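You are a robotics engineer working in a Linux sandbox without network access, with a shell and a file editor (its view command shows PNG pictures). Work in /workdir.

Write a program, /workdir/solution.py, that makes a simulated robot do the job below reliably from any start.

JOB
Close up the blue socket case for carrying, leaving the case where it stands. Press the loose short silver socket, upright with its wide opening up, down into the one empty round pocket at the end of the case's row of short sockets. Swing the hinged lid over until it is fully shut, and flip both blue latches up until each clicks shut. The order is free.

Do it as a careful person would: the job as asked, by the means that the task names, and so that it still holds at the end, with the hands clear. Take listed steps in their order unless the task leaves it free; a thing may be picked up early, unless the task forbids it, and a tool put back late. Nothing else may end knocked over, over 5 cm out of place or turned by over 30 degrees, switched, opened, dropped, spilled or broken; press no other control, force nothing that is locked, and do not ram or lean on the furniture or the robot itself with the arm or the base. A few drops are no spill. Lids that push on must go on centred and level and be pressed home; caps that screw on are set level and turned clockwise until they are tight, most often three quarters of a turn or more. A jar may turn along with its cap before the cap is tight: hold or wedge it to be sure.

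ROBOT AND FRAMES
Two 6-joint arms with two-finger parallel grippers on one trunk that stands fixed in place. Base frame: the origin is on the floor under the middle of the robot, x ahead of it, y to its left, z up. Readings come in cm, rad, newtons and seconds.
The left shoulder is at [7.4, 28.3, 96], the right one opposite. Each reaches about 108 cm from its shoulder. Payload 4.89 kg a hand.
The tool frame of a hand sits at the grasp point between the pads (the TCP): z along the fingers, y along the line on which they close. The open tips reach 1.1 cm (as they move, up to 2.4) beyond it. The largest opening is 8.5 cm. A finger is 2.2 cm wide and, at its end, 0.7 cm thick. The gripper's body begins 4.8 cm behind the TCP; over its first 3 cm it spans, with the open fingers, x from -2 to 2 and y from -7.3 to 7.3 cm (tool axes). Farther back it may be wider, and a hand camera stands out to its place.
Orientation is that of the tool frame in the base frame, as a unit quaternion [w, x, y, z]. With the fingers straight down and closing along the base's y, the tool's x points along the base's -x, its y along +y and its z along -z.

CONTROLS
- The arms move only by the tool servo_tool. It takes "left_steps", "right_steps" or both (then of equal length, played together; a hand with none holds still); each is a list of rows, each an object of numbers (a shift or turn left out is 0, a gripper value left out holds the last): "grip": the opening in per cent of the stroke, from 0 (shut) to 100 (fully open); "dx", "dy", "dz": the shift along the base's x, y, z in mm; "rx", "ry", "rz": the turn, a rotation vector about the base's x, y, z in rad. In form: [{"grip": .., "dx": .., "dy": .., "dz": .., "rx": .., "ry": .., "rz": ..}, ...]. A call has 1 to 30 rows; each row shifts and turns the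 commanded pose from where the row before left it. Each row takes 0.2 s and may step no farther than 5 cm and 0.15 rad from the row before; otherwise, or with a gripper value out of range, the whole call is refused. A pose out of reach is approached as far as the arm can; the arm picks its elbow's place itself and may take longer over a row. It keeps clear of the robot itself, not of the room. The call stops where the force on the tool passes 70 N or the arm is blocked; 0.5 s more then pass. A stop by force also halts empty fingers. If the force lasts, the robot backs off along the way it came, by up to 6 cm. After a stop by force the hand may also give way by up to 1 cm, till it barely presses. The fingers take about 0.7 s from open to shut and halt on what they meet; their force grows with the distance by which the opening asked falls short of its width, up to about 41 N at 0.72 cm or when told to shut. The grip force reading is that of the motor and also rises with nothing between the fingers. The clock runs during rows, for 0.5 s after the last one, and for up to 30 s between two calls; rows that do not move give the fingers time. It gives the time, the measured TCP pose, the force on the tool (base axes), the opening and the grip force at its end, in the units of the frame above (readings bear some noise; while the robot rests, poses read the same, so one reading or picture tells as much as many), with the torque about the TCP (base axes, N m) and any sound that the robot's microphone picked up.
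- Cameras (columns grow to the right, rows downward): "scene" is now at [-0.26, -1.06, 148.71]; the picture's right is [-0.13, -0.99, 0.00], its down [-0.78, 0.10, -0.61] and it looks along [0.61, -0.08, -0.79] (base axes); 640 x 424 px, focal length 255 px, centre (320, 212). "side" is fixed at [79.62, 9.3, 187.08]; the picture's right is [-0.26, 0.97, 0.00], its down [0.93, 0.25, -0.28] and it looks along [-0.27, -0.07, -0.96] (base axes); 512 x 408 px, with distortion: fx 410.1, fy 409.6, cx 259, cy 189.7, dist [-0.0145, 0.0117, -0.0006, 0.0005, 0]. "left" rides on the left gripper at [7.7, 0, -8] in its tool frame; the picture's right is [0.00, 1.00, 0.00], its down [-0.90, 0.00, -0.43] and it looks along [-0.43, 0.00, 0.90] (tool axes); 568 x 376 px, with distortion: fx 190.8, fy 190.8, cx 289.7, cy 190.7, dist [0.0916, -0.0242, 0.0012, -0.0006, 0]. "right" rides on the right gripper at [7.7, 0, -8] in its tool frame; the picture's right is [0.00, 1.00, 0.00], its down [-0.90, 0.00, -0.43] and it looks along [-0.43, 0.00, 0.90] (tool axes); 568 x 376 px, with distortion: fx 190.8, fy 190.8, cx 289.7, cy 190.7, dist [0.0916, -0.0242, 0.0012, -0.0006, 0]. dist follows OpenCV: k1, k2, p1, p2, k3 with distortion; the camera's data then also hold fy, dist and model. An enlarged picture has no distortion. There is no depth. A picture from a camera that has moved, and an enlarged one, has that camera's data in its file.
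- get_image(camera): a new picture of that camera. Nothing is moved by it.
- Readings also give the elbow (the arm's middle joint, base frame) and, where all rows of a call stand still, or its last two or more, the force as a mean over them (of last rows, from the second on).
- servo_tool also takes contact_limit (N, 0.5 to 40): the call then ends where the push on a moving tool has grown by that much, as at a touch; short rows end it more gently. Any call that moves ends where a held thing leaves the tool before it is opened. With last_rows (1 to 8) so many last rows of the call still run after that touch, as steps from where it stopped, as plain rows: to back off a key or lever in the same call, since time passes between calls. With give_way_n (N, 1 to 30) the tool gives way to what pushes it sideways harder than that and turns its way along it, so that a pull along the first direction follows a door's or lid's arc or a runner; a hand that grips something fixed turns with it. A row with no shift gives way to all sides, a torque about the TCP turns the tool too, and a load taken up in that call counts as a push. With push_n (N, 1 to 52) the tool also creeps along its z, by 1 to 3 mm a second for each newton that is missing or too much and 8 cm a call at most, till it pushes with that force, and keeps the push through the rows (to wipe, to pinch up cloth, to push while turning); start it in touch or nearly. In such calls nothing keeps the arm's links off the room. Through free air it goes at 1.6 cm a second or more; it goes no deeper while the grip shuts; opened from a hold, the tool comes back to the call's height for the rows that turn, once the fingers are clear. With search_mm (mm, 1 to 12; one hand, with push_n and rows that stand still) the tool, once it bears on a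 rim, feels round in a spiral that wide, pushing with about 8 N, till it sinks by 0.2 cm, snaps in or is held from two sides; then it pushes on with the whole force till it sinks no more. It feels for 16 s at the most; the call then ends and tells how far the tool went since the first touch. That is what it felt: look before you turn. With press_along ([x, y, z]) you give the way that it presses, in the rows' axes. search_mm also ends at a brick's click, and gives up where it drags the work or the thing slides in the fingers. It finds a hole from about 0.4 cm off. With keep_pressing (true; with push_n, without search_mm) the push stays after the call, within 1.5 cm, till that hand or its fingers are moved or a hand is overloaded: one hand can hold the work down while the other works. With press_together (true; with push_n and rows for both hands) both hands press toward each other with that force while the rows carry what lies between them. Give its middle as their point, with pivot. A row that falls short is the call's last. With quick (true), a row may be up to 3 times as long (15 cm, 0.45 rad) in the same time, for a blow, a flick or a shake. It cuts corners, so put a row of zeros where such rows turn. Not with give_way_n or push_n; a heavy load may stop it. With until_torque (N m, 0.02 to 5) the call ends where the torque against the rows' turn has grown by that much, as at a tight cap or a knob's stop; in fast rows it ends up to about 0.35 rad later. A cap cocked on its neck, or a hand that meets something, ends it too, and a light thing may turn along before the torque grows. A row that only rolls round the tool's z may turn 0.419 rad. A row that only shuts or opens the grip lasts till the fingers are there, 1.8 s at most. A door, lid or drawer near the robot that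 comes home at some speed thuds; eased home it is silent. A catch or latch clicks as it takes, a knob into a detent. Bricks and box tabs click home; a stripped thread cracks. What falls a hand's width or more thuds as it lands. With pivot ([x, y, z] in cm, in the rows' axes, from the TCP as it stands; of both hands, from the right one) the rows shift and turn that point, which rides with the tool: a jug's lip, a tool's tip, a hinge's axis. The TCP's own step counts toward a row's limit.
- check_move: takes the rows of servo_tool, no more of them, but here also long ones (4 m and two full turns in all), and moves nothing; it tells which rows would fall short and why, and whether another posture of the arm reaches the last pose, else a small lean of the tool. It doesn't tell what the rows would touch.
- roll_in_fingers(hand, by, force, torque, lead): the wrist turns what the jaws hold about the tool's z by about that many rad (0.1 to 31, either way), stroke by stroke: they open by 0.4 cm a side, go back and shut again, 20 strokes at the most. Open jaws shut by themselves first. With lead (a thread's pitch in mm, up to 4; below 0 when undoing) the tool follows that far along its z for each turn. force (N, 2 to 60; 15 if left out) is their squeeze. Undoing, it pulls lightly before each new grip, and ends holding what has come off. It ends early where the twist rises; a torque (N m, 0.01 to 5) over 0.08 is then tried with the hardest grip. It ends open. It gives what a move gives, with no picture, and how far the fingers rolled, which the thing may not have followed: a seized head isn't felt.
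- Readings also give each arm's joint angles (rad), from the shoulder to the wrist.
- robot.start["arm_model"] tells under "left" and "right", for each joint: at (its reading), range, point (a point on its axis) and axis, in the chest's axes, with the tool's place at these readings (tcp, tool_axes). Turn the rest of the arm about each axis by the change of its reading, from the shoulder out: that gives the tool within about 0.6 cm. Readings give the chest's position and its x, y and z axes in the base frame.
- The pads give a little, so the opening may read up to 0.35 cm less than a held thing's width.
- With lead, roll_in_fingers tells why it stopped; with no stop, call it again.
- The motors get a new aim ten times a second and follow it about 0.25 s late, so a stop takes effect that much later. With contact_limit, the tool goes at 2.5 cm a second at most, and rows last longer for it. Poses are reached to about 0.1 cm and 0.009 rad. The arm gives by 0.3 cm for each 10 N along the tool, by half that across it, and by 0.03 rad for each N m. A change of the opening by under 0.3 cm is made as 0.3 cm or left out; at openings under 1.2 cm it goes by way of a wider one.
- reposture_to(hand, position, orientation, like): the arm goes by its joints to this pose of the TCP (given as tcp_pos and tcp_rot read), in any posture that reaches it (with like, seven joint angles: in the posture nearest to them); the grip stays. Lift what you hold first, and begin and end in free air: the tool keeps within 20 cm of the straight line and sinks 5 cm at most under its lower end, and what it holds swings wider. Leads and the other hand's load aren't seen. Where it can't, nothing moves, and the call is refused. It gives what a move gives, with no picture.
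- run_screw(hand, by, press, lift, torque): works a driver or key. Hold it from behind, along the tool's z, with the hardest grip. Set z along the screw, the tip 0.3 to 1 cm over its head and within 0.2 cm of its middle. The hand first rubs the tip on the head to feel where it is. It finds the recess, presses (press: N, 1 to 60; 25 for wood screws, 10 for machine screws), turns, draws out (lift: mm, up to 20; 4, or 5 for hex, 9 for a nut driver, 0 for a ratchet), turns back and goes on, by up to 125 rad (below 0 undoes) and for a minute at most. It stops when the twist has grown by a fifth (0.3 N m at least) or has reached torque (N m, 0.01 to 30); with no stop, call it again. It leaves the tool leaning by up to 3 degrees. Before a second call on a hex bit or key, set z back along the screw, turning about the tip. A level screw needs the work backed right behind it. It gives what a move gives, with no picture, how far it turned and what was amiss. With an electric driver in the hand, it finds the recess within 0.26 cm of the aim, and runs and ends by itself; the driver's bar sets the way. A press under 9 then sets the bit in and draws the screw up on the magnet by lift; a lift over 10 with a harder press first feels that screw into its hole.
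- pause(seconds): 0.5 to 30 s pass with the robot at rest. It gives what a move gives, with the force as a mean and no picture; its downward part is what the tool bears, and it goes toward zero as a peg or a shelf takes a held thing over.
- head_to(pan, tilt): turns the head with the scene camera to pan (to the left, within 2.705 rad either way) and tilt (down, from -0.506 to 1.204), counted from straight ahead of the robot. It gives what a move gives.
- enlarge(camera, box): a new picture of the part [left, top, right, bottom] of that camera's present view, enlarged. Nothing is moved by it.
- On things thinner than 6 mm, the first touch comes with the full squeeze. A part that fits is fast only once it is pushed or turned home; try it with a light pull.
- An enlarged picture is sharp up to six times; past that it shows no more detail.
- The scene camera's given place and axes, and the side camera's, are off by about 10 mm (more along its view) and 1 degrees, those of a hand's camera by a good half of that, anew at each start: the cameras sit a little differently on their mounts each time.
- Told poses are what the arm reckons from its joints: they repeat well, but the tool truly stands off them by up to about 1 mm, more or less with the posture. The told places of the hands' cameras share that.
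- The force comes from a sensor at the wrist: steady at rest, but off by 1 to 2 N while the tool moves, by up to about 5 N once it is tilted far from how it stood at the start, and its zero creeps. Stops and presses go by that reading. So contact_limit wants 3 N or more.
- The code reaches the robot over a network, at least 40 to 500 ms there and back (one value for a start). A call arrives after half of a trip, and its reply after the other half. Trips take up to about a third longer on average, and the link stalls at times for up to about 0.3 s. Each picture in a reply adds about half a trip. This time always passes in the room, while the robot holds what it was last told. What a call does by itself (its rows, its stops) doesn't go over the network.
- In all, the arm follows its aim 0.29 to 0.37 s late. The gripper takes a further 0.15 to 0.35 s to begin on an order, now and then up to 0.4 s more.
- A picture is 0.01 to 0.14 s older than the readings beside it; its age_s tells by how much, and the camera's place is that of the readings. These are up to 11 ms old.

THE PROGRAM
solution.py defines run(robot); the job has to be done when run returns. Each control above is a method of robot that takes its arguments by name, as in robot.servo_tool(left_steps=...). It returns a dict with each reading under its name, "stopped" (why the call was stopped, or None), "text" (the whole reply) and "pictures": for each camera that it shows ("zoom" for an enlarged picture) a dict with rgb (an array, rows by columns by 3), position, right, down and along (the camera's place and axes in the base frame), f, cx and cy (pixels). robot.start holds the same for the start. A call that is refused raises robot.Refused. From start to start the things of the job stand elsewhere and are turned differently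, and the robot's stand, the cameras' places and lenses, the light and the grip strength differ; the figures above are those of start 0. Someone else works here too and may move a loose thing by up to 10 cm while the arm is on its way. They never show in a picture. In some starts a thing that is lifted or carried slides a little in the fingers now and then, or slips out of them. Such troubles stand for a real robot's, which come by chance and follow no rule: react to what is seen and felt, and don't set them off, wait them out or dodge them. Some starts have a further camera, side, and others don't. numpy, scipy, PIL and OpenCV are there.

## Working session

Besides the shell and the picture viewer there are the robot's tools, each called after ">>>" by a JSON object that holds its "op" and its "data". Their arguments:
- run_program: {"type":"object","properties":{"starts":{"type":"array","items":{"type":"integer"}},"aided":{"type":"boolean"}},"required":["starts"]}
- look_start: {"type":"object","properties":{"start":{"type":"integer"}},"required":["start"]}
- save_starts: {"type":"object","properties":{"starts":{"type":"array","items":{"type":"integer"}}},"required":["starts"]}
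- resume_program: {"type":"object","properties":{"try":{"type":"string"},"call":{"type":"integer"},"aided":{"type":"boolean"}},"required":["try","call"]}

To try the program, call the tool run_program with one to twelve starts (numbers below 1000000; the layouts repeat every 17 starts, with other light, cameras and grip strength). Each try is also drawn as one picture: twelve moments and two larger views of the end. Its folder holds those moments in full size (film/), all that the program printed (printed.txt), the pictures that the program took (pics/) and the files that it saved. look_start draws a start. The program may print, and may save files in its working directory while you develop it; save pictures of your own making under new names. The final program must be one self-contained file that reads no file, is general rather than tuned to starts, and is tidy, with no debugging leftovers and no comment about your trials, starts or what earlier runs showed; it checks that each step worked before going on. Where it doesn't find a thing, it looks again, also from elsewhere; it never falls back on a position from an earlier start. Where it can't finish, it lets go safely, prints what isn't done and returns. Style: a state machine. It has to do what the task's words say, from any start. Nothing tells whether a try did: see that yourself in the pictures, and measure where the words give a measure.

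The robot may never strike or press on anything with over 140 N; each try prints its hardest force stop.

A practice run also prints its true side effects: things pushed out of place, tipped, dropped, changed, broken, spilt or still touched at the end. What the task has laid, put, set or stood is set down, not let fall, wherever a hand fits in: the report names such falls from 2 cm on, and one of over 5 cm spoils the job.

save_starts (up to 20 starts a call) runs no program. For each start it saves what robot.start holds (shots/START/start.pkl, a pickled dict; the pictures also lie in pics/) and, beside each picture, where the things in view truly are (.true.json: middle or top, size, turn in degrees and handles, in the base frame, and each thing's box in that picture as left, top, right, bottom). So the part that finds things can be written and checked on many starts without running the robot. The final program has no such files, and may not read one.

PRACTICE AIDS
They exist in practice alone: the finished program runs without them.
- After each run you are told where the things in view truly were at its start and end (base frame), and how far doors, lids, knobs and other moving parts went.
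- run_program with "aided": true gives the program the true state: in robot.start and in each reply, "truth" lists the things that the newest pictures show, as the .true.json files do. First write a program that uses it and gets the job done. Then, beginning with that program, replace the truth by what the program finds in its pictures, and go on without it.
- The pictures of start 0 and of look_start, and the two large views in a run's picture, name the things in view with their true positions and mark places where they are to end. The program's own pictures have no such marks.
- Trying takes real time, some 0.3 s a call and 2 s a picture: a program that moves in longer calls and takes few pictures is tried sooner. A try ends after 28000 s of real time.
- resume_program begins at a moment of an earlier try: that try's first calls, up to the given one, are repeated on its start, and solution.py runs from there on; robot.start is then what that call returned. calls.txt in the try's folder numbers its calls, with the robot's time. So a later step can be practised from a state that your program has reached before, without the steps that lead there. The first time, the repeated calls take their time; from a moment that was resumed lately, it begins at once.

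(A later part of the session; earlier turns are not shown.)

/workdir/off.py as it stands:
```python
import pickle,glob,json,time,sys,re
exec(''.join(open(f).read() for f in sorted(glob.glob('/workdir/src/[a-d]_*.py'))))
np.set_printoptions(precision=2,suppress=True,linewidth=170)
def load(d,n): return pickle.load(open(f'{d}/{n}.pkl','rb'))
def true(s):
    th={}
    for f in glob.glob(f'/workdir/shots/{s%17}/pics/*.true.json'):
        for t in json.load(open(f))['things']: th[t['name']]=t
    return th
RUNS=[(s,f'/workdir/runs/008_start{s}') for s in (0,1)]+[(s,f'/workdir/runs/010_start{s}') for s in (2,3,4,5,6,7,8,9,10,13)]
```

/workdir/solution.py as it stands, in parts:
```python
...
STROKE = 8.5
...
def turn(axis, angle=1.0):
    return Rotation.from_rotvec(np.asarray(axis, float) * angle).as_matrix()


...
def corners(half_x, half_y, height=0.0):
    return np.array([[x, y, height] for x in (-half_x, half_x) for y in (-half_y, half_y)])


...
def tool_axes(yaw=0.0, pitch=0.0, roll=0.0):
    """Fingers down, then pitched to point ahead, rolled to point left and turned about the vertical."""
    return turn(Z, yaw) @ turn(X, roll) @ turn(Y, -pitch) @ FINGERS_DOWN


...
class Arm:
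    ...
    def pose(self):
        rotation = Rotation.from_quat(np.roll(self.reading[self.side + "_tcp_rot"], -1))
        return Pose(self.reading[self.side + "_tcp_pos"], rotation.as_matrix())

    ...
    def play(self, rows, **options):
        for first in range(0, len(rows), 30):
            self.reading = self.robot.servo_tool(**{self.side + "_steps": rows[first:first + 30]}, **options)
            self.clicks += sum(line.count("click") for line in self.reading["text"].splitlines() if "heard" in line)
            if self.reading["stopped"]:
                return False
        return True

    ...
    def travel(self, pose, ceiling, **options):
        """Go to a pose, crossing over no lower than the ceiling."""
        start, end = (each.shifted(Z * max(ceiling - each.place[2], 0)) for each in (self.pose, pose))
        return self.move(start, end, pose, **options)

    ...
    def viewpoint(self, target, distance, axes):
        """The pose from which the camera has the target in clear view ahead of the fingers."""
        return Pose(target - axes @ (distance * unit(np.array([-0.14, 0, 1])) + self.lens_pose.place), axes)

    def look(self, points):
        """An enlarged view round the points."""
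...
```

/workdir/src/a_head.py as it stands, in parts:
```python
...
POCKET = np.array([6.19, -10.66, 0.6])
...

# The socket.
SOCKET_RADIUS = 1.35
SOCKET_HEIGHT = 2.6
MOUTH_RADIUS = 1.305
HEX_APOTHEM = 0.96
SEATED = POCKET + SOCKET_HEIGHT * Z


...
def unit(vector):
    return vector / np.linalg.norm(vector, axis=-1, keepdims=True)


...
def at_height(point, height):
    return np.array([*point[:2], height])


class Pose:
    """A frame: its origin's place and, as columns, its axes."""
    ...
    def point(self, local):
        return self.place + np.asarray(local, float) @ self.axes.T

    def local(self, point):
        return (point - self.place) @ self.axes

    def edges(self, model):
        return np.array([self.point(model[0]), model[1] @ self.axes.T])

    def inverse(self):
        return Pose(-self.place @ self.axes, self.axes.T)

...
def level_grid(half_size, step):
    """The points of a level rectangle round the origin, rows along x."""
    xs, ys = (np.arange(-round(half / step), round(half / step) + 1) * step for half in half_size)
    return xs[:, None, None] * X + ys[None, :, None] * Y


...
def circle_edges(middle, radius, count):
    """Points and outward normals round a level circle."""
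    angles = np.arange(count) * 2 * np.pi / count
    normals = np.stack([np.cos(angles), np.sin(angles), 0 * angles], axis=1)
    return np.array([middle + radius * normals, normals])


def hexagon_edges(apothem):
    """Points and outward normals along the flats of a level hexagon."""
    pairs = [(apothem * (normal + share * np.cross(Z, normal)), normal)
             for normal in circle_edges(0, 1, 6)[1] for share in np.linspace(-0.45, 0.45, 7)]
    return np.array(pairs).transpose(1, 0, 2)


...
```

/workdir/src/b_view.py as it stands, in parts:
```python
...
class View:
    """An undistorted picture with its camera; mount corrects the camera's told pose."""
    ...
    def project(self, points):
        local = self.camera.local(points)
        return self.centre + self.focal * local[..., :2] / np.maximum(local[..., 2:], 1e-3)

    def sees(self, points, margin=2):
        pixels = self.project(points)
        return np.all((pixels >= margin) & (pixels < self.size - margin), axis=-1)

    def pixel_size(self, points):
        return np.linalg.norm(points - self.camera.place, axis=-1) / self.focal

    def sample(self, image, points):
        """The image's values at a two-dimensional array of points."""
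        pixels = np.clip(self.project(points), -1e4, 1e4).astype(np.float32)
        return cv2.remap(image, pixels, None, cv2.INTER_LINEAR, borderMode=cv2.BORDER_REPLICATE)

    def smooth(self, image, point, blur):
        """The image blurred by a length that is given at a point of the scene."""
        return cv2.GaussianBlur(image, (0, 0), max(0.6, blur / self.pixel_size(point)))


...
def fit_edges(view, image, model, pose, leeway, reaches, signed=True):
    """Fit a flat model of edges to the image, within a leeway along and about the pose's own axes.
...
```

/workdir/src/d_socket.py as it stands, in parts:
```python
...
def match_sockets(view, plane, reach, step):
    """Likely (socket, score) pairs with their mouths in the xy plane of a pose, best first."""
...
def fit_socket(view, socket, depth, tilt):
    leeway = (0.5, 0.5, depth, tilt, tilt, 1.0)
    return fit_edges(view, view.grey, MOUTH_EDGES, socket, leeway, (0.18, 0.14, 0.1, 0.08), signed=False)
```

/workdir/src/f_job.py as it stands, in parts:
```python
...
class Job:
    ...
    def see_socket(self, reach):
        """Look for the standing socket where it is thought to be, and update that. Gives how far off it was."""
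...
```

```bash
cd /workdir && sed -n '/## find_socket/,$p' runs/020_start13/log.txt | cut -c1-200 | head -50; echo; sed -n '/## find_socket/,/## press/p' runs/020_start9/log.txt | cut -c1-200
```

```text
## find_socket
13 find_socket r t24 [85.25, -14.59, 102.63] F [0.8, -0.5, 1.2] op 8.52 0.0 
14 find_socket PIC [([95.7, -17.4, 79.3], 0), 80.8, 80.8, 147.7]
   = match_sockets ((P([ 95.66 -17.39  80.7 ] yaw 0.0 up [0. 0.]), 0.666)) 0.2s
## pick_socket
15 pick_socket r t27 [93.11, -18.09, 87.75] F [0.8, 0.3, 1.0] op 5.24 0.0 
16 see_socket PIC [([95.7, -17.4, 79.3], 0), 80.8, 80.8, 147.7]
   = match_sockets ((P([ 95.6  -17.45  80.7 ] yaw 50.0 up [0. 0.]), 0.784)) 0.0s
   = fit_socket (P([ 95.58 -17.41  80.7 ] yaw 53.0 up [0. 0.]), 0.964) 0.0s
17 pick_socket r t28 [94.13, -17.78, 84.42] F [0.9, -0.1, 1.1] op 5.24 0.0 
18 pick_socket r t30 [94.84, -17.6, 81.98] F [1.3, 0.4, 0.5] op 5.24 0.1 
19 see_socket PIC [([95.7, -17.4, 79.3], 0), 80.8, 80.8, 147.7]
   = match_sockets ((P([ 95.4  -17.47  80.7 ] yaw 50.0 up [0. 0.]), 0.913)) 0.0s
   = fit_socket (P([ 95.4  -17.49  80.7 ] yaw 49.9 up [0. 0.]), 0.845) 0.0s
20 pick_socket r t31 [94.75, -17.71, 82.12] F [0.8, 0.2, 0.0] op 5.24 0.2 
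21 grip r t34 [94.74, -17.71, 82.13] F [1.1, 0.3, 0.8] op 2.68 32.1 
22 see_socket PIC [([95.7, -17.4, 79.3], 0), 80.8, 80.8, 147.7]
   = match_sockets ((P([ 95.4  -17.55  80.7 ] yaw 50.0 up [0. 0.]), 0.805)) 0.0s
   = fit_socket (P([ 95.39 -17.54  80.7 ] yaw 53.0 up [0. 0.]), 0.738) 0.0s
## place_socket
23 place_socket r t36 [87.71, -11.13, 83.63] F [0.5, 0.1, 1.4] op 0.0 24.6 stopped in row 8 (right hand): the held thing left the tool; the commanded pose is now the
## find_socket
24 find_socket r t38 [84.42, -12.42, 102.16] F [0.5, 0.9, 0.1] op 8.52 0.0 
25 find_socket PIC [([90.0, -11.2, 79.4], 80), 80.8, 80.8, 147.7]
   = match_sockets ((P([108.67 -24.47  80.7 ] yaw 0.0 up [0. 0.]), 0.517)) 0.2s
## pick_socket
26 pick_socket r t42 [103.73, -25.25, 86.81] F [0.4, 0.5, 1.0] op 5.24 0.0 
27 see_socket PIC [([90.0, -11.2, 79.4], 80), 80.8, 80.8, 147.7]
   = match_sockets ((P([107.11 -25.79  80.7 ] yaw 10.0 up [0. 0.]), 0.397)) 0.0s
   = fit_socket (P([107.15 -25.8   80.7 ] yaw 14.7 up [0. 0.]), 0.512) 0.0s
## find_socket
28 find_socket r t44 [98.62, -26.1, 99.99] F [0.7, -0.1, 0.7] op 8.52 0.1 
29 find_socket PIC [([90.0, -11.2, 79.4], 80), 80.8, 80.8, 147.7]
   = match_sockets ((P([110.17 -41.27  80.7 ] yaw 20.0 up [0. 0.]), 0.538)) 0.2s
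## pick_socket
30 pick_socket r t47 [105.16, -41.27, 86.84] F [0.0, 0.8, 1.7] op 5.24 0.1 
31 see_socket PIC [([90.0, -11.2, 79.4], 80), 80.8, 80.8, 147.7]
   = match_sockets ((P([108.67 -36.77  80.7 ] yaw 10.0 up [0. 0.]), 0.374)) 0.0s
   = fit_socket (P([108.74 -36.79  80.7 ] yaw 4.8 up [0. 0.]), 0.274) 0.0s
## find_socket
32 find_socket r t50 [100.1, -41.3, 100.04] F [0.6, 1.1, 1.1] op 8.52 0.0 
33 find_socket PIC [([90.0, -11.2, 79.4], 80), 80.8, 80.8, 147.7]
   = match_sockets ((P([111.87 -36.17  80.7 ] yaw 10.0 up [0. 0.]), 0.574)) 0.2s
## pick_socket
34 pick_socket r t54 [106.84, -36.5, 86.78] F [-0.2, 0.0, 1.6] op 5.24 0.6 
35 see_socket PIC [([90.0, -11.2, 79.4], 80), 80.8, 80.8, 147.7]
   = match_sockets ((P([107.37 -38.87  80.7 ] yaw 0.0 up [0. 0.]), 0.409)) 0.0s
   = fit_socket (P([107.41 -38.93  80.7 ] yaw -7.1 up [0. 0.]), 0.417) 0.0s
## find_socket
36 find_socket r t56 [101.72, -36.74, 99.97] F [1.4, 0.7, 1.1] op 8.52 0.1 

## find_socket
13 find_socket r t22 [80.99, -24.39, 102.61] F [-1.0, 0.3, -0.6] op 8.52 0.1 
14 find_socket PIC [([72.7, -33.3, 79.3], 0), 80.8, 80.8, 147.7]
   = match_sockets ((P([ 72.73 -33.27  80.68] yaw 40.0 up [0. 0.]), 0.806)) 0.2s
## pick_socket
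15 pick_socket r t24 [72.79, -33.18, 87.96] F [-0.7, 1.4, 0.5] op 5.24 0.0 
16 see_socket PIC [([72.7, -33.3, 79.3], 0), 80.8, 80.8, 147.7]
   = match_sockets ((P([ 72.61 -33.33  80.68] yaw 40.0 up [0. 0.]), 0.808)) 0.0s
   = fit_socket (P([ 72.61 -33.33  80.68] yaw 43.2 up [0. 0.]), 0.917) 0.0s
17 pick_socket r t26 [72.62, -33.33, 84.37] F [-0.7, 0.2, 0.6] op 5.24 0.1 
18 pick_socket r t27 [72.56, -33.38, 81.89] F [-0.7, 0.5, -0.1] op 5.24 0.1 
19 see_socket PIC [([72.7, -33.3, 79.3], 0), 80.8, 80.8, 147.7]
   = match_sockets ((P([ 72.49 -33.33  80.68] yaw 40.0 up [0. 0.]), 0.477)) 0.0s
   = fit_socket (P([ 72.5  -33.31  80.68] yaw 45.2 up [0. 0.]), 0.595) 0.0s
## pick_socket
20 pick_socket r t30 [72.63, -33.32, 87.92] F [-0.2, -0.3, 0.3] op 5.24 0.0 
21 see_socket PIC [([72.7, -33.3, 79.3], 0), 80.8, 80.8, 147.7]
   = match_sockets ((P([ 72.61 -33.33  80.68] yaw 40.0 up [0. 0.]), 0.826)) 0.0s
   = fit_socket (P([ 72.62 -33.32  80.68] yaw 43.2 up [0. 0.]), 0.929) 0.0s
22 pick_socket r t31 [72.66, -33.31, 84.41] F [-1.1, 0.3, 0.1] op 5.24 0.1 
23 pick_socket r t33 [72.61, -33.32, 81.85] F [-0.4, 0.3, 0.5] op 5.24 0.1 
24 see_socket PIC [([72.7, -33.3, 79.3], 0), 80.8, 80.8, 147.7]
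   = match_sockets ((P([ 72.44 -33.32  80.68] yaw 40.0 up [0. 0.]), 0.498)) 0.0s
   = fit_socket (P([ 72.49 -33.33  80.68] yaw 44.1 up [0. 0.]), 0.643) 0.0s
25 pick_socket r t34 [72.49, -33.34, 81.99] F [-0.8, 0.3, 0.1] op 5.24 0.0 
26 grip r t36 [72.5, -33.35, 82.0] F [-0.6, 0.5, 0.4] op 2.64 37.0 
27 see_socket PIC [([72.7, -33.3, 79.3], 0), 80.8, 80.8, 147.7]
   = match_sockets ((P([ 72.49 -33.33  80.68] yaw 40.0 up [0. 0.]), 0.615)) 0.0s
   = fit_socket (P([ 72.48 -33.3   80.68] yaw 44.6 up [0. 0.]), 0.667) 0.0s
## place_socket
28 place_socket r t42 [70.51, -2.51, 85.07] F [-1.0, 0.1, -0.8] op 2.64 37.5 
29 place_socket PIC [([70.7, -2.5, 82.4], 0), 80.8, 80.8, ([64.2, 8.1, 79.3], 0), 147.7]
   = fit_pocket (P([64.31  8.04 77.89] yaw 0.6 up [0. 0.]), 0.767) 0.0s
   = match_sockets ((P([70.49 -2.46 83.75] yaw 44.6 up [-0.  0.]), 0.594)) 0.0s
   = fit_socket (P([70.64 -2.46 83.6 ] yaw 43.3 up [0.   0.01]), 0.882) 0.0s
   = fit_socket (P([70.64 -2.46 83.6 ] yaw 43.3 up [0.   0.01]), 0.882) 0.0s
30 place_socket r t43 [70.53, -2.64, 84.95] F [-1.0, 0.0, -0.8] op 2.64 37.8 
31 place_socket r t45 [70.43, -2.64, 83.76] F [-1.1, -0.1, 0.1] op 2.64 37.5 
32 grip r t46 [70.44, -2.64, 83.77] F [-1.0, -0.3, 0.4] op 3.64 0.0 
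## press_socket
```

View /workdir/runs/020_start11/film.png

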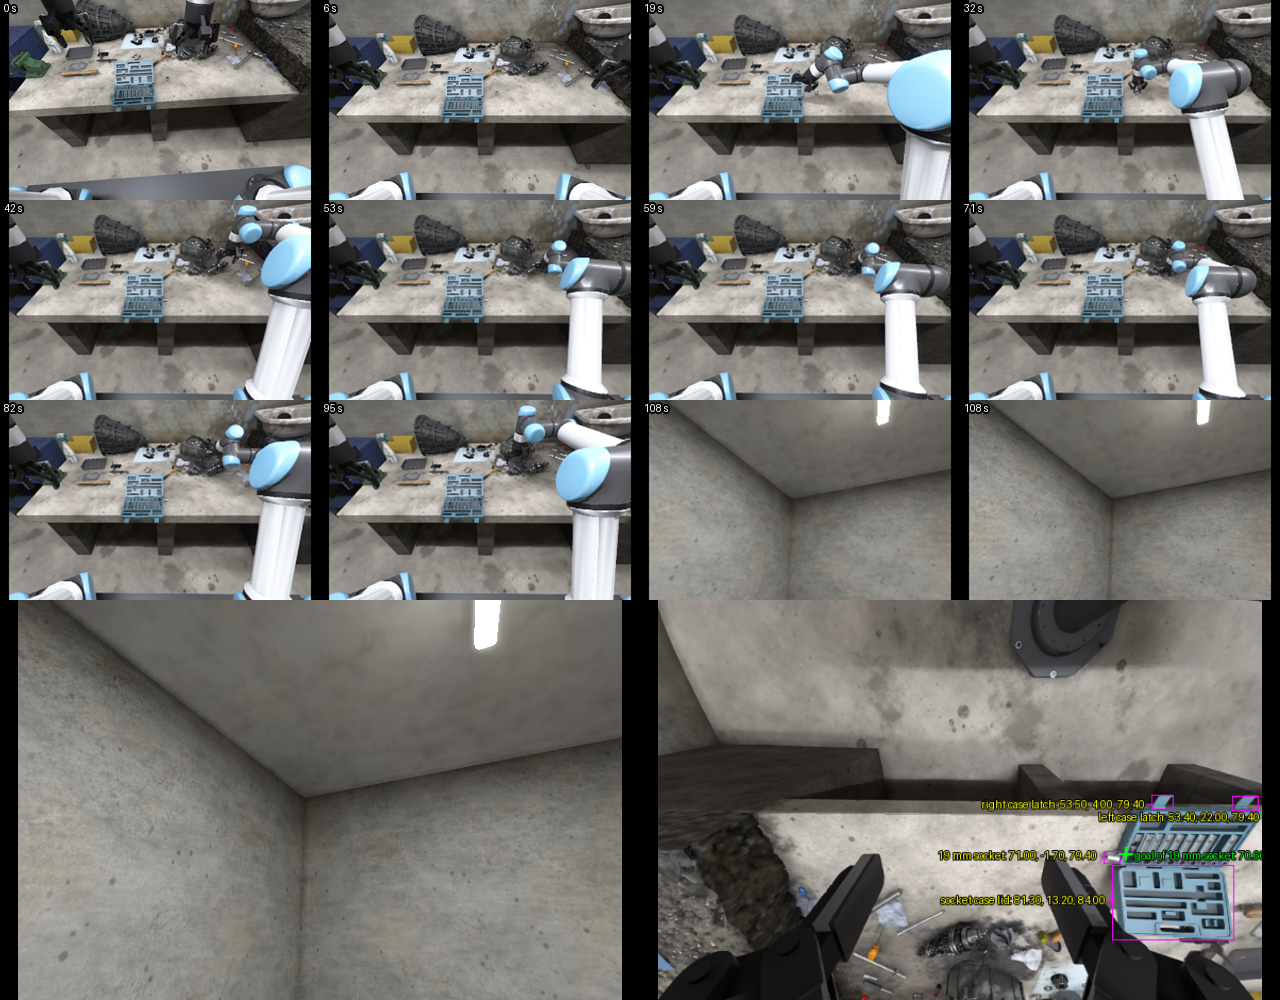

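```bash
cd /workdir && mkdir -p tmp && python - <<'E'
import pickle
from PIL import Image
ims=[Image.fromarray(pickle.load(open(f,'rb'))['pic']['rgb']) for f in ['runs/020_start11/p025.pkl','runs/020_start13/p025.pkl','runs/020_start11/p022.pkl','runs/020_start13/p022.pkl']]
print([i.size for i in ims])
w=max(i.width for i in ims); h=max(i.height for i in ims)
W=Image.new('RGB',(2*w,2*h))
for j,im in enumerate(ims): W.paste(im,((j%2)*w,(j//2)*h))
W.save('tmp/a.png')
E
grep -A25 '"19 mm socket"' shots/0/pics/*right*.true.json | head -50; cat runs/020_start11/calls.txt | sed -n 20,28p
```

```text
[(568, 377), (568, 377), (568, 377), (568, 377)]
{"time_s": 0.0, "things": [{"name": "19 mm socket", "centre": [73.7, -32.2, 79.3], "size": [2.7, 2.7, 2.6], "yaw": -90.0, "tilt": 0, "foot_top_z": [78.0, 80.6], "box": [235, 229, 244, 238]}, {"name": "19 mm socket pocket", "top": [70.6, 2.4, 78.6], "size": [2.9, 2.9], "yaw": -47.0}, {"name": "socket case lid", "centre": [81.3, 13.2, 84.0], "handles": [[87.9, 13.4, 88.4]], "moves": "turns", "axis": [-0.01, 1.0, 0.0], "pivot": [72.9, 13.2, 80.8], "now": 147.7, "shut_open": [0.0, 181.0], "box": [326, 234, 405, 288]}, {"name": "left case latch", "centre": [53.4, 22.0, 79.4], "handles": [[52.2, 22.0, 79.5]], "moves": "turns", "axis": [0.01, -1.0, 0.0], "pivot": [55.2, 22.0, 79.2], "now": 80.8, "shut_open": [0.0, 85.0], "box": [394, 178, 407, 188]}, {"name": "right case latch", "centre": [53.5, 4.0, 79.4], "handles": [[52.4, 4.0, 79.5]], "moves": "turns", "axis": [0.01, -1.0, 0.0], "pivot": [55.4, 4.0, 79.2], "now": 80.8, "shut_open": [0.0, 85.0], "box": [338, 179, 348, 189]}]}
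20 30.2 s servo_tool
21 31.8 s servo_tool
22 31.9 s enlarge
23 34.9 s servo_tool
24 37.3 s servo_tool
25 37.4 s enlarge
26 39.4 s servo_tool
27 39.5 s enlarge
28 42.4 s servo_tool
```

View /workdir/tmp/a.png

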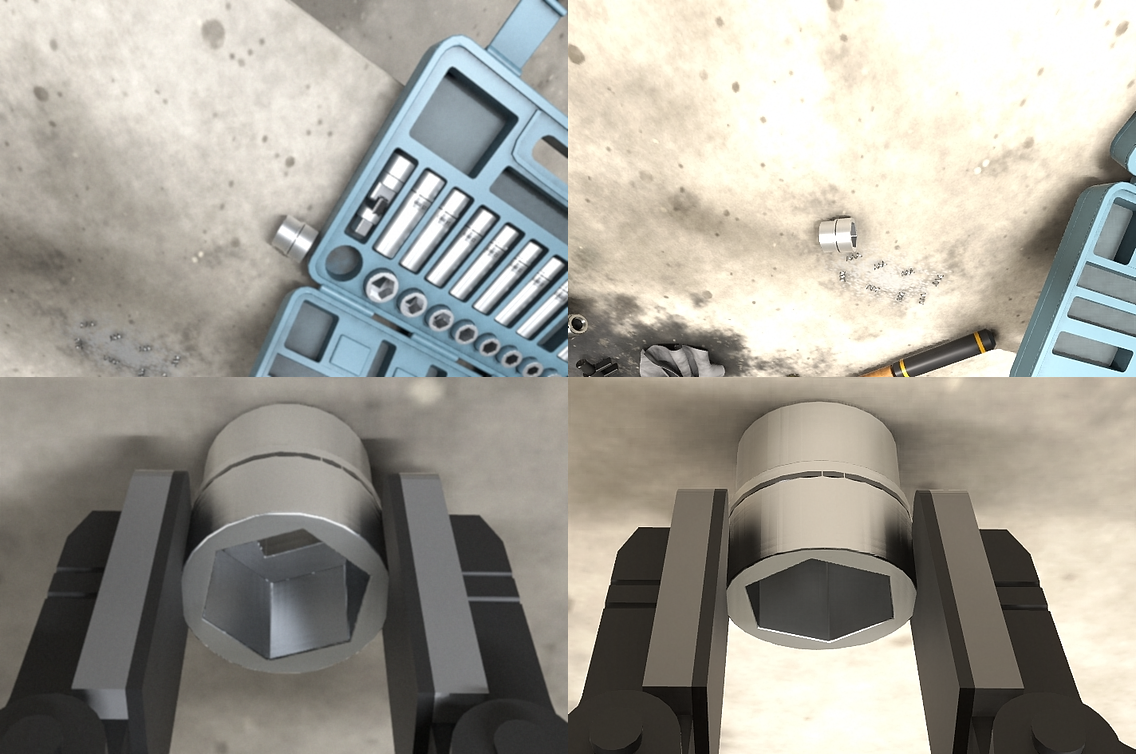

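```bash
cd /workdir && cat kin.py | head -40; python - <<'E'
import pickle,json,glob
s=pickle.load(open('shots/0/start.pkl','rb'))
am=s['arm_model']['right']
for k,v in am.items(): print(k,v)
th={}
for f in glob.glob('shots/0/pics/*.true.json'):
    for t in json.load(open(f))['things']: th[t['name']]=t
for n,t in th.items():
    c=t.get('centre',t.get('top'))
    if c and c[1]<0: print(n,c,t.get('size'))
E
```

```text
import numpy as np,pickle
from scipy.spatial.transform import Rotation as Rot
from lib import rx,ry,rz,DOWN
AM=pickle.load(open('/workdir/shots/0/start.pkl','rb'))['arm_model']
J=[0,1,3,4,5,6]
def fk(h,q):
    m=AM[h]; R=np.eye(3); t=np.array([0,0,96.]); P=[];A=[]
    for j,a in zip(J,q):
        p=np.array(m['point'][j]); ax=np.array(m['axis'][j]); ax=ax/np.linalg.norm(ax)
        P.append(R@p+t); A.append(R@ax)
        Q=Rot.from_rotvec(ax*(a-m['at'][j])).as_matrix()
        t=t+R@(p-Q@p); R=R@Q
    return R@m['tcp']+t,R@np.array(m['tool_axes']).T,np.array(P),np.array(A)
def q0(h): return np.array(AM[h]['at'])[J]
def ik(h,p,R,q):
    q=q.copy(); rg=np.array(AM[h]['range'])[J]
    for i in range(80):
        a,B,P,A=fk(h,q); e=np.r_[p-a,20*Rot.from_matrix(R@B.T).as_rotvec()]
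        if np.linalg.norm(e)<.01: break
        Jm=np.vstack([np.cross(A,a-P).T,20*A.T])
        d=np.linalg.solve(Jm.T@Jm+1*np.eye(6),Jm.T@e); d*=min(1,.2/np.abs(d).max())
        q=np.clip(q+d,rg[:,0],rg[:,1])
    return q,np.linalg.norm(e)
def glide(h,q,p,R,n=8):
    a,B,_,_=fk(h,q); w=Rot.from_matrix(R@B.T).as_rotvec()
    for k in range(1,n+1): q,e=ik(h,a+(p-a)*k/n,Rot.from_rotvec(w*k/n).as_matrix()@B,q)
    return q,e
at [0.44541, -0.14032, 0.0, 1.33221, 1.19154, 1.57062, 0.44558]
range [[-2.96706, 2.96706], [-1.65806, 1.95477], [0.0, 0.0], [0.03491, 2.86234], [-1.15192, 4.76475], [-2.96706, 2.96706], [-3.05433, 3.05433]]
point [[6.0, -42.0, 0.0], [0.06, -29.55, 0.0], [0.06, -29.55, 0.0], [0.33, -43.93, 42.08], [33.2, -28.24, 56.58], [27.73, -16.78, 56.58], [36.75, -12.47, 46.58]]
axis [[0.0, 0.0, 1.0], [-0.4308, 0.9024, 0.0], [0.0, 0.0, 0.0], [-0.4308, 0.9024, 0.0], [0.4308, -0.9024, 0.0], [-0.9024, -0.4308, 0.0003], [-0.0003, 0.0001, -1.0]]
slides [False, False, False, False, False, False, False]
tcp [36.74, -12.47, 32.38]
tool_axes [[-1.0, 0.0002, 0.0003], [0.0002, 1.0, 0.0001], [-0.0003, 0.0001, -1.0]]
19 mm socket [73.7, -32.2, 79.3] [2.7, 2.7, 2.6]
```

```bash
cd /workdir && cat > t11.py <<'E'
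from off import *
from PIL import Image
import re
# unwrap: for the held pictures, sample on a vertical plane through the axis facing the camera
out=[]
for run in ['020_start13','020_start10','019_start1']:
    d=f'runs/{run}'; log=open(d+'/log.txt').read()
    mount=np.array([float(x) for x in re.findall(r'fit_mount \(\[([^\]]*)\]',log)[-1].split()])
    m=re.search(r'16 see_socket.*?fit_socket \(P\(\[([^\]]*)\]',log,re.S); p=np.array([float(x) for x in m.group(1).split()])
    v=View(load(d,'p016')['pic'],mount)
    s,_=fit_socket(v,match_sockets(v,Pose(p),1,0.06)[0][0],0.3,0)
    c=s.local(v.camera.place); print(run,s.place,c)
    rgb=load(d,'p016')['pic']['rgb'].copy(); k=3
    px=v.project(s.point([0,0,-1.3])).astype(int); x0,y0=px-90
    im=cv2.resize(rgb[y0:y0+180,x0:x0+180],None,fx=k,fy=k,interpolation=cv2.INTER_CUBIC)
    for z,r,col in [(0,1.305,(255,0,0)),(-1.25,1.35,(0,255,0)),(-1.55,1.3,(0,0,255)),(-2.6,1.15,(255,255,0))]:
        for q in v.project(s.point(circle_edges(z*Z,r,24)[0])):
            cv2.circle(im,tuple(((q-[x0,y0]+.5)*k-.5).round().astype(int)),1,col,-1)
    out.append(im)
Image.fromarray(np.hstack(out)).save('tmp/a.png')
E
python t11.py
```

```text
020_start13 [ 95.58 -17.41  80.7 ] [-10.84   7.81  12.22]
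020_start10 [ 92.95 -34.    80.56] [-8.45  0.03 14.47]
019_start1 [ 93.73 -13.71  80.42] [-11.59   1.46  12.4 ]
```

View /workdir/tmp/a.png

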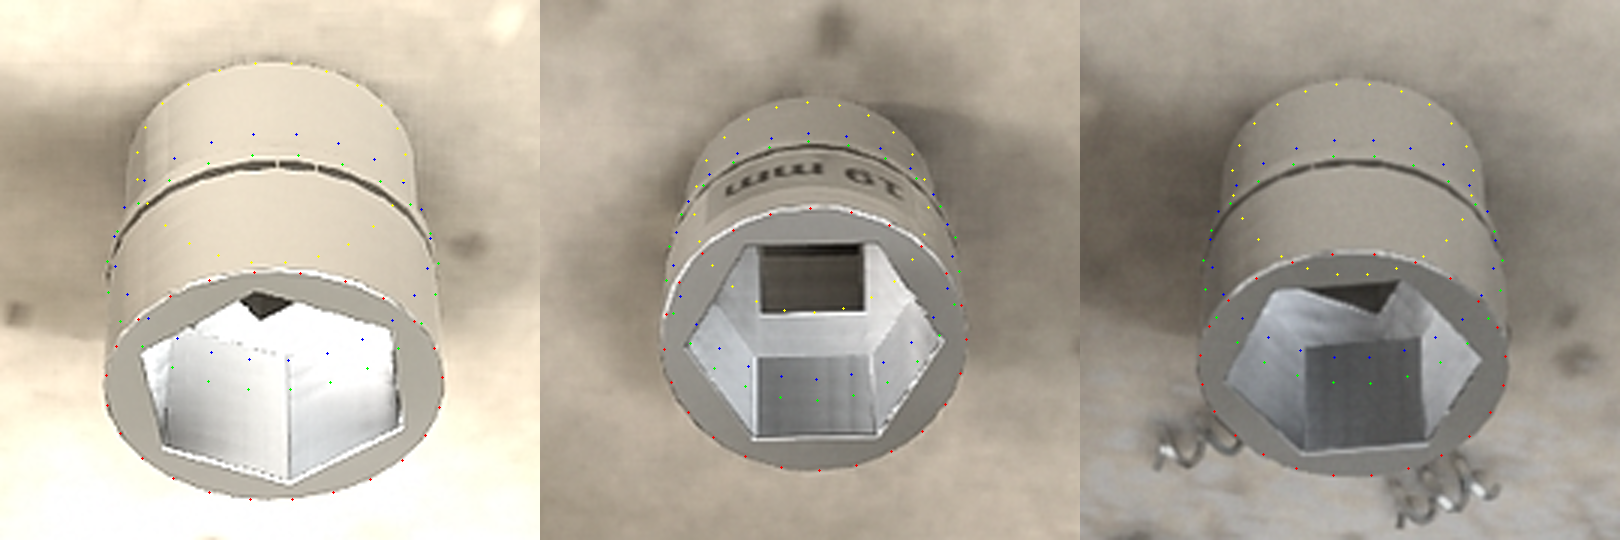

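```bash
cd /workdir && cat > x2.py <<'E'
def restore(job, run):
    import re
    log = open(f'/workdir/runs/{run}/log.txt').read()
    m = re.findall(r'fit_mount \(\[([^\]]*)\], P\(\[([^\]]*)\] yaw (\S+)', log)[-1]
    job.right.mount = np.array([float(x) for x in m[0].split()]); job.case = Pose([float(x) for x in m[1].split()], turn(Z, np.radians(float(m[2]))))
def dev_main(job, spy):
    arm = job.right; arm.play([{}])
    run, p = ('020_start13', [90, -11.2, 79.4]) if arm.pose.place[0] > 80 else ('020_start11', [71, -1.7, 79.4])
    restore(job, run); p = np.array(p)
    for asp, d in [((0, .15, 0), 30), ((0, .15, 0), 20), ((0.5, .6, 0), 20), ((-1.5, 0.3, 0), 20), ((1.5, 0.0, 0), 20)]:
        arm.travel(arm.viewpoint(p, d, tool_axes(*asp)), 92, opening=STROKE)
        arm.look(p + corners(3, 3))
    spy.head_to(pan=2.0, tilt=-0.4)
E
cat src/*.py dev.py x2.py > solution.py
```

```text
(no output)
```

>>> {"op": "resume_program", "data": {"try": "020_start13", "call": 23, "aided": true}}

```text
start 13: the program ran to its end; ended at 60 s after 15 calls; force stops 0; side effects: none; picture: runs/021_start13/film.png
truly, at the start (base frame, cm): 19 mm socket middle [95.7, -17.4, 79.3], turned 143.0 degrees; 19 mm socket pocket top [75.6, 7.4, 78.6], turned -47.0 degrees; socket case lid middle [86.3, 18.2, 84.0], turned to 147.7 degrees (shut 0.0, open 181.0); left case latch middle [58.4, 27.0, 79.4], turned to 80.8 degrees (shut 0.0, open 85.0); right case latch middle [58.5, 9.0, 79.4], turned to 80.8 degrees (shut 0.0, open 85.0); 8 mm deep socket middle [70.4, 29.3, 79.6], turned -89.0 degrees
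truly, at the end (base frame, cm): 19 mm socket middle [90.0, -11.2, 79.4], turned -172.0 degrees; 19 mm socket pocket top [75.6, 7.4, 78.6], turned -47.0 degrees; socket case lid middle [86.3, 18.2, 84.0], turned to 147.7 degrees (shut 0.0, open 181.0); left case latch middle [58.4, 27.0, 79.4], turned to 80.8 degrees (shut 0.0, open 85.0); right case latch middle [58.5, 9.0, 79.4], turned to 80.8 degrees (shut 0.0, open 85.0); swarf chip middle [92.2, -6.5, 78.3], turned -42.0 degrees; swarf chip middle [92.2, -9.0, 78.3], turned -51.0 degrees; swarf chip middle [94.6, -9.2, 78.3], turned 20.0 degrees; swarf chip middle [92.0, -0.6, 78.3], turned 0.0 degrees; soft-faced mallet middle [105.7, 0.1, 79.5], turned -131.0 degrees; 17 mm socket middle [75.6, 10.8, 79.9], turned -89.0 degrees; universal joint middle [70.4, 7.1, 79.6], turned -89.0 degrees; 14 mm socket middle [75.6, 13.9, 79.9], turned -89.0 degrees; 15 mm deep socket middle [70.5, 9.5, 79.8], turned -89.0 degrees; 14 mm deep socket middle [70.4, 11.9, 79.7], turned -89.0 degrees; 13 mm socket middle [75.5, 16.7, 79.9], turned -89.0 degrees
truly, parts that move: socket case lid turns from 0 (shut) to 181 (open) degrees: 147.7 at the start, 147.7 to 147.7 on the way, 147.7 at the end; left case latch turns from 0 (shut) to 85 (open) degrees: 80.8 at the start, 80.8 to 80.8 on the way, 80.8 at the end; right case latch turns from 0 (shut) to 85 (open) degrees: 80.8 at the start, 80.8 to 80.8 on the way, 80.8 at the end; fourth gear turns from 0 (shut) to 360 (open) degrees: 0.5 at the start, 0.5 to 0.5 on the way, 0.5 at the end; synchro sleeve slides from -5 (shut) to 5 (open) mm: 0.1 at the start, 0.1 to 0.1 on the way, 0.1 at the end; third gear turns from 0 (shut) to 360 (open) degrees: 0.3 at the start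, 0.3 to 0.3 on the way, 0.3 at the end
```

>>> {"op": "resume_program", "data": {"try": "020_start11", "call": 23, "aided": true}}

```text
start 11: the program ran to its end; ended at 56 s after 15 calls; force stops 0; side effects: none; picture: runs/022_start11/film.png
truly, at the start (base frame, cm): 19 mm socket middle [78.4, -9.8, 79.3], turned 109.0 degrees; 19 mm socket pocket top [70.6, 2.4, 78.6], turned -47.0 degrees; socket case lid middle [81.3, 13.2, 84.0], turned to 147.7 degrees (shut 0.0, open 181.0); left case latch middle [53.4, 22.0, 79.4], turned to 80.8 degrees (shut 0.0, open 85.0); right case latch middle [53.5, 4.0, 79.4], turned to 80.8 degrees (shut 0.0, open 85.0)
truly, at the end (base frame, cm): 19 mm socket middle [71.0, -1.7, 79.4], turned 156.0 degrees; 19 mm socket pocket top [70.6, 2.4, 78.6], turned -47.0 degrees; socket case lid middle [81.3, 13.2, 84.0], turned to 147.7 degrees (shut 0.0, open 181.0); left case latch middle [53.4, 22.0, 79.4], turned to 80.8 degrees (shut 0.0, open 85.0); right case latch middle [53.5, 4.0, 79.4], turned to 80.8 degrees (shut 0.0, open 85.0); 17 mm socket middle [70.6, 5.8, 79.9], turned -89.0 degrees; 14 mm socket middle [70.6, 8.9, 79.9], turned -89.0 degrees; 15 mm deep socket middle [65.5, 4.5, 79.8], turned -89.0 degrees; universal joint middle [65.4, 2.1, 79.6], turned -89.0 degrees; 14 mm deep socket middle [65.4, 6.9, 79.7], turned -89.0 degrees; 13 mm socket middle [70.5, 11.7, 79.9], turned -89.0 degrees; 13 mm deep socket middle [65.5, 9.5, 79.6], turned -91.0 degrees; 12 mm deep socket middle [65.4, 11.8, 79.7], turned -90.0 degrees; 12 mm socket middle [70.5, 14.4, 79.9], turned -89.0 degrees; 11 mm deep socket middle [65.4, 14.4, 79.7], turned -89.0 degrees; socket case middle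 [64.2, 13.2, 79.3], turned -89.0 degrees
truly, parts that move: socket case lid turns from 0 (shut) to 181 (open) degrees: 147.7 at the start, 147.7 to 147.7 on the way, 147.7 at the end; left case latch turns from 0 (shut) to 85 (open) degrees: 80.8 at the start, 80.8 to 80.8 on the way, 80.8 at the end; right case latch turns from 0 (shut) to 85 (open) degrees: 80.8 at the start, 80.8 to 80.8 on the way, 80.8 at the end; fourth gear turns from 0 (shut) to 360 (open) degrees: 0.5 at the start, 0.5 to 0.5 on the way, 0.5 at the end
```

```bash
cd /workdir && ls runs/021_start13 runs/022_start11 | tr '\n' ' '; python - <<'E'
import pickle,glob
from PIL import Image
fs=sorted(glob.glob('runs/021_start13/p*.pkl'))+sorted(glob.glob('runs/022_start11/p*.pkl'))
ims=[Image.fromarray(pickle.load(open(f,'rb'))['pic']['rgb']).crop((134,38,434,338)) for f in fs]
W=Image.new('RGB',(1500,600))
for j,im in enumerate(ims): W.paste(im,((j%5)*300,(j//5)*300))
W.save('tmp/a.png')
E
```

```text
runs/021_start13: calls.txt film film.png log.txt p003.pkl p005.pkl p007.pkl p009.pkl p011.pkl pics printed.txt solution.py  runs/022_start11: calls.txt film film.png log.txt p003.pkl p005.pkl p007.pkl p009.pkl p011.pkl pics printed.txt solution.py 
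```

View /workdir/tmp/a.png

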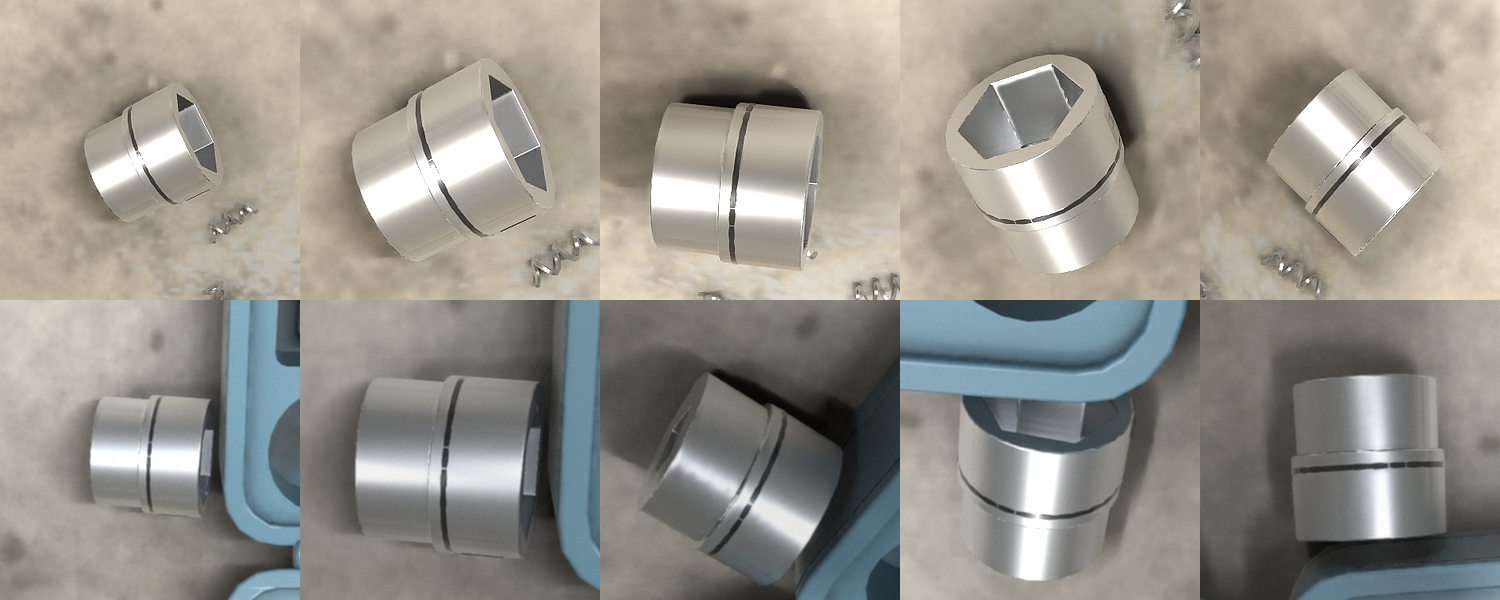

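```bash
cd /workdir && cp -r src src_v1 && python - <<'E'
import re
a=open('src/a_head.py').read()
a=a.replace('''# The socket.
SOCKET_RADIUS = 1.35
SOCKET_HEIGHT = 2.6
MOUTH_RADIUS = 1.305
HEX_APOTHEM = 0.96
SEATED = POCKET + SOCKET_HEIGHT * Z
''','''# The socket. Its frame lies in its middle, with z out of the wide opening, the mouth.
SOCKET_RADIUS = 1.35
SOCKET_HALF_HEIGHT = 1.3
MOUTH = SOCKET_HALF_HEIGHT * Z
MOUTH_RADIUS, BASE_RADIUS = 1.305, 1.18
HEX_APOTHEM, DRIVE_APOTHEM = 0.96, 0.48
GROOVE = (0.1, 0.2)
SOCKET_BANDS = [(-0.05, 1.3, SOCKET_RADIUS), (-1.3, -0.15, 1.2)]  # z from, z to, radius
LYING_TILT = np.radians(80)
SEATED = POCKET + MOUTH
''')
a=a.replace('''def hexagon_edges(apothem):
    """Points and outward normals along the flats of a level hexagon."""
    pairs = [(apothem * (normal + share * np.cross(Z, normal)), normal)
             for normal in circle_edges(0, 1, 6)[1] for share in np.linspace(-0.45, 0.45, 7)]
    return np.array(pairs).transpose(1, 0, 2)
''','''def polygon_edges(middle, apothem, sides):
    """Points and outward normals along the flats of a level regular polygon."""
    pairs = [(middle + apothem * (normal + share * np.cross(Z, normal)), normal)
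             for normal in circle_edges(0, 1, sides)[1] for share in np.linspace(-0.8, 0.8, 7) * np.tan(np.pi / sides)]
    return np.array(pairs).transpose(1, 0, 2)
''')
open('src/a_head.py','w').write(a)
E
cat > src/d_socket.py <<'E'


# ---------------------------------------------------------------- seeing the socket

RIM_EDGES = circle_edges(MOUTH, MOUTH_RADIUS, 42)
HEX_EDGES = polygon_edges(MOUTH, HEX_APOTHEM, 6)
BASE_EDGES = circle_edges(-MOUTH, BASE_RADIUS, 36)
DRIVE_EDGES = polygon_edges(-MOUTH, DRIVE_APOTHEM, 4)
GROOVE_EDGES = np.concatenate([circle_edges(z * Z, SOCKET_RADIUS, 36) for z in GROOVE], axis=1)


def postures(tilts, yaws=(0,), rolls=(0,)):
    return [turn(Z, yaw) @ turn(Y, tilt) @ turn(Z, roll)
            for tilt, yaw, roll in product(tilts, np.radians(yaws), np.radians(rolls))]


UPRIGHT = postures([0], rolls=range(0, 60, 10))
RESTING = UPRIGHT + postures([LYING_TILT], range(0, 360, 10)) + postures([np.pi], rolls=range(0, 90, 15))


def socket_edges(eye):
    """Points and tangents of the socket's edges that show from a point of its own frame."""
    facing = unit(eye)[2]
    parts = [HEX_EDGES] * int(facing > 0.6) + [DRIVE_EDGES] * int(facing < -0.6)
    for ring, whole in ((RIM_EDGES, facing > 0.1), (GROOVE_EDGES, False), (BASE_EDGES, facing < -0.1)):
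        parts.append(ring[:, whole | (np.sum(unit(eye - ring[0]) * ring[1], axis=1) > 0.15)])
    points, normals = np.concatenate(parts, axis=1)
    sideways = np.cross(Z, unit(eye))
    count = int(7 * np.linalg.norm(sideways))
    flanks = [side * radius * unit(sideways) + z * Z for low, high, radius in SOCKET_BANDS
              for z in np.linspace(low + 0.1, high - 0.1, count) for side in (-1, 1)]
    return np.vstack([points, *flanks]), np.vstack([np.cross(Z, normals), *[Z] * len(flanks)])


def socket_stencil(view, socket, step):
    """The socket's edges as they fall on the level plane through its middle, each cell with its doubled angle."""
    def cast(local):
        rays = socket.point(local) - view.camera.place
        return view.camera.place + rays * (socket.place - view.camera.place)[2] / rays[:, 2:] - socket.place

    points, tangents = socket_edges(socket.local(view.camera.place))
    runs = unit(cast(points + 0.01 * tangents) - cast(points))
    cells = np.round(cast(points)[:, :2] / step).astype(int)
    half = np.abs(cells).max()
    stencil = np.zeros((2 * half + 1,) * 2, np.complex64)
    np.add.at(stencil, tuple(cells.T + half), -(runs[:, 0] + 1j * runs[:, 1]) ** 2 / len(points))
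    return stencil


def match_socket(view, middle, reach, step, choices):
    """The socket's pose and score where, in one of the chosen postures, it fits best level with a point."""
    margin = round(2.5 / step)
    grid = middle + level_grid((reach + margin * step,) * 2, step)
    rise = np.gradient(cv2.GaussianBlur(view.sample(view.smooth(view.grey, middle, 0.3 * step), grid), (0, 0), 0.8))
    rise = rise[0] + 1j * rise[1]
    runs = rise ** 2 / (np.abs(rise) ** 2 + 3.0 ** 2) * view.sees(grid)
    inner = np.s_[margin:-margin, margin:-margin]
    best = (None, -1.0)
    for axes in choices:
        stencil = socket_stencil(view, Pose(middle, axes), step)
        scores = sum(cv2.filter2D(part(runs), -1, part(stencil)) for part in (np.real, np.imag))[inner]
        at = np.unravel_index(np.argmax(scores), scores.shape)
        if scores[at] > best[1]:
            best = (Pose(grid[inner][at], axes), float(scores[at]))
    return best


def scan_sockets(view, middle, choices):
    """The best (socket, score) pair of each tile in view round a point, best first."""
    tiles = middle + level_grid((20, 20), 5).reshape(-1, 3)
    found = [match_socket(view, tile, 2.6, 0.1, choices) for tile in tiles[view.sees(tiles, -20)]]
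    return sorted(found, key=lambda pair: -pair[1])


def fit_mouth(view, socket, depth, tilt):
    """The socket's pose from the edges of its mouth, and the share of them that agree."""
    mouth = Pose(MOUTH)
    model = mouth.inverse().edges(np.concatenate([RIM_EDGES, HEX_EDGES], axis=1))
    leeway = (0.5, 0.5, depth, tilt, tilt, 1.0)
    fitted, support = fit_edges(view, view.grey, model, socket @ mouth, leeway, (0.18, 0.14, 0.1, 0.08), signed=False)
    return fitted @ mouth.inverse(), support
E
cat >> off.py <<'E'
def calib(d):
    log=open(d+'/log.txt').read()
    m=re.findall(r'fit_mount \(\[([^\]]*)\], P\(\[([^\]]*)\] yaw (\S+)',log)[-1]
    return np.array([float(x) for x in m[0].split()]), Pose([float(x) for x in m[1].split()],turn(Z,np.radians(float(m[2]))))
def truth_at(d,n):
    m=re.search(r'^%d \w+ PIC \[\(\[([^\]]*)\], (\d+)'%n,open(d+'/log.txt').read(),re.M)
    return (np.array([float(x) for x in m.group(1).split(',')]),int(m.group(2))) if m else (None,None)
def desc(s): return '%s tilt %3.0f az %4.0f'%(s.place,np.degrees(np.arccos(np.clip(s.z[2],-1,1))),np.degrees(np.arctan2(s.z[1],s.z[0])))
def draw(pic,v,s,size=220):
    rgb=np.ascontiguousarray(pic['rgb']); r=int(2.6/v.pixel_size(s.place)); c=v.project(s.place); k=size/(2*r)
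    M=np.array([[k,0,size/2-k*c[0]],[0,k,size/2-k*c[1]]]); im=cv2.warpAffine(rgb,M,(size,size))
    for q in v.project(s.point(socket_edges(s.local(v.camera.place))[0])): cv2.circle(im,tuple((M@[*q,1]).round().astype(int)),0,(255,0,0),-1)
    return im
E
cat > t12.py <<'E'
from off import *
from PIL import Image
ims=[]
for d,src in (('runs/021_start13','runs/020_start13'),('runs/022_start11','runs/020_start11')):
    mount,case=calib(src)
    for n in (3,5,7,9,11):
        pic=load(d,'p%03d'%n)['pic']; v=View(pic,mount); p,_=truth_at(d,n); t=time.time()
        mid=at_height(p,case.place[2]+1.3)
        s,sc=match_socket(v,mid,1,0.06,RESTING); dt=time.time()-t
        others=[a for a in RESTING if a[:,2]@s.z<0.7]
        s2,sc2=match_socket(v,mid,1,0.06,others)
        print(p,desc(s),'%.2f'%sc,'| other',desc(s2),'%.2f'%sc2,'%.2fs'%dt); ims.append(draw(pic,v,s,300))
Image.fromarray(np.vstack([np.hstack(ims[:5]),np.hstack(ims[5:])])).save('tmp/a.png')
E
python t12.py
```

```text
[ 90.  -11.2  79.4] [ 90.12 -11.14  79.4 ] tilt  80 az  120 0.52 | other [ 90.3 -11.5  79.4] tilt  80 az   30 0.41 0.14s
[ 90.  -11.2  79.4] [ 90.12 -11.2   79.4 ] tilt  80 az  120 0.56 | other [ 90.24 -11.44  79.4 ] tilt  80 az   30 0.42 0.12s
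[ 90.  -11.2  79.4] [ 90.18 -11.14  79.4 ] tilt  80 az  120 0.71 | other [ 89.94 -11.26  79.4 ] tilt  80 az   20 0.31 0.15s
[ 90.  -11.2  79.4] [ 90.06 -11.2   79.4 ] tilt  80 az  120 0.70 | other [ 90.3  -10.36  79.4 ] tilt 180 az    0 0.45 0.13s
[ 90.  -11.2  79.4] [ 90.06 -11.2   79.4 ] tilt  80 az  120 0.72 | other [ 91.02 -10.72  79.4 ] tilt  80 az -150 0.48 0.13s
[71.  -1.7 79.4] [70.94 -1.7  79.32] tilt  80 az   90 0.52 | other [71.12 -1.76 79.32] tilt  80 az  180 0.41 0.13s
[71.  -1.7 79.4] [70.94 -1.7  79.32] tilt  80 az   90 0.51 | other [71.06 -1.94 79.32] tilt  80 az    0 0.39 0.14s
[71.  -1.7 79.4] [71.   -1.7  79.32] tilt  80 az   90 0.70 | other [70.64 -1.88 79.32] tilt  80 az  -90 0.33 0.15s
[71.  -1.7 79.4] [70.94 -1.82 79.32] tilt  80 az   90 0.49 | other [71.48 -2.   79.32] tilt  80 az    0 0.41 0.15s
[71.  -1.7 79.4] [70.94 -1.7  79.32] tilt  80 az   90 0.77 | other [71.12 -1.64 79.32] tilt  80 az -170 0.49 0.13s
```

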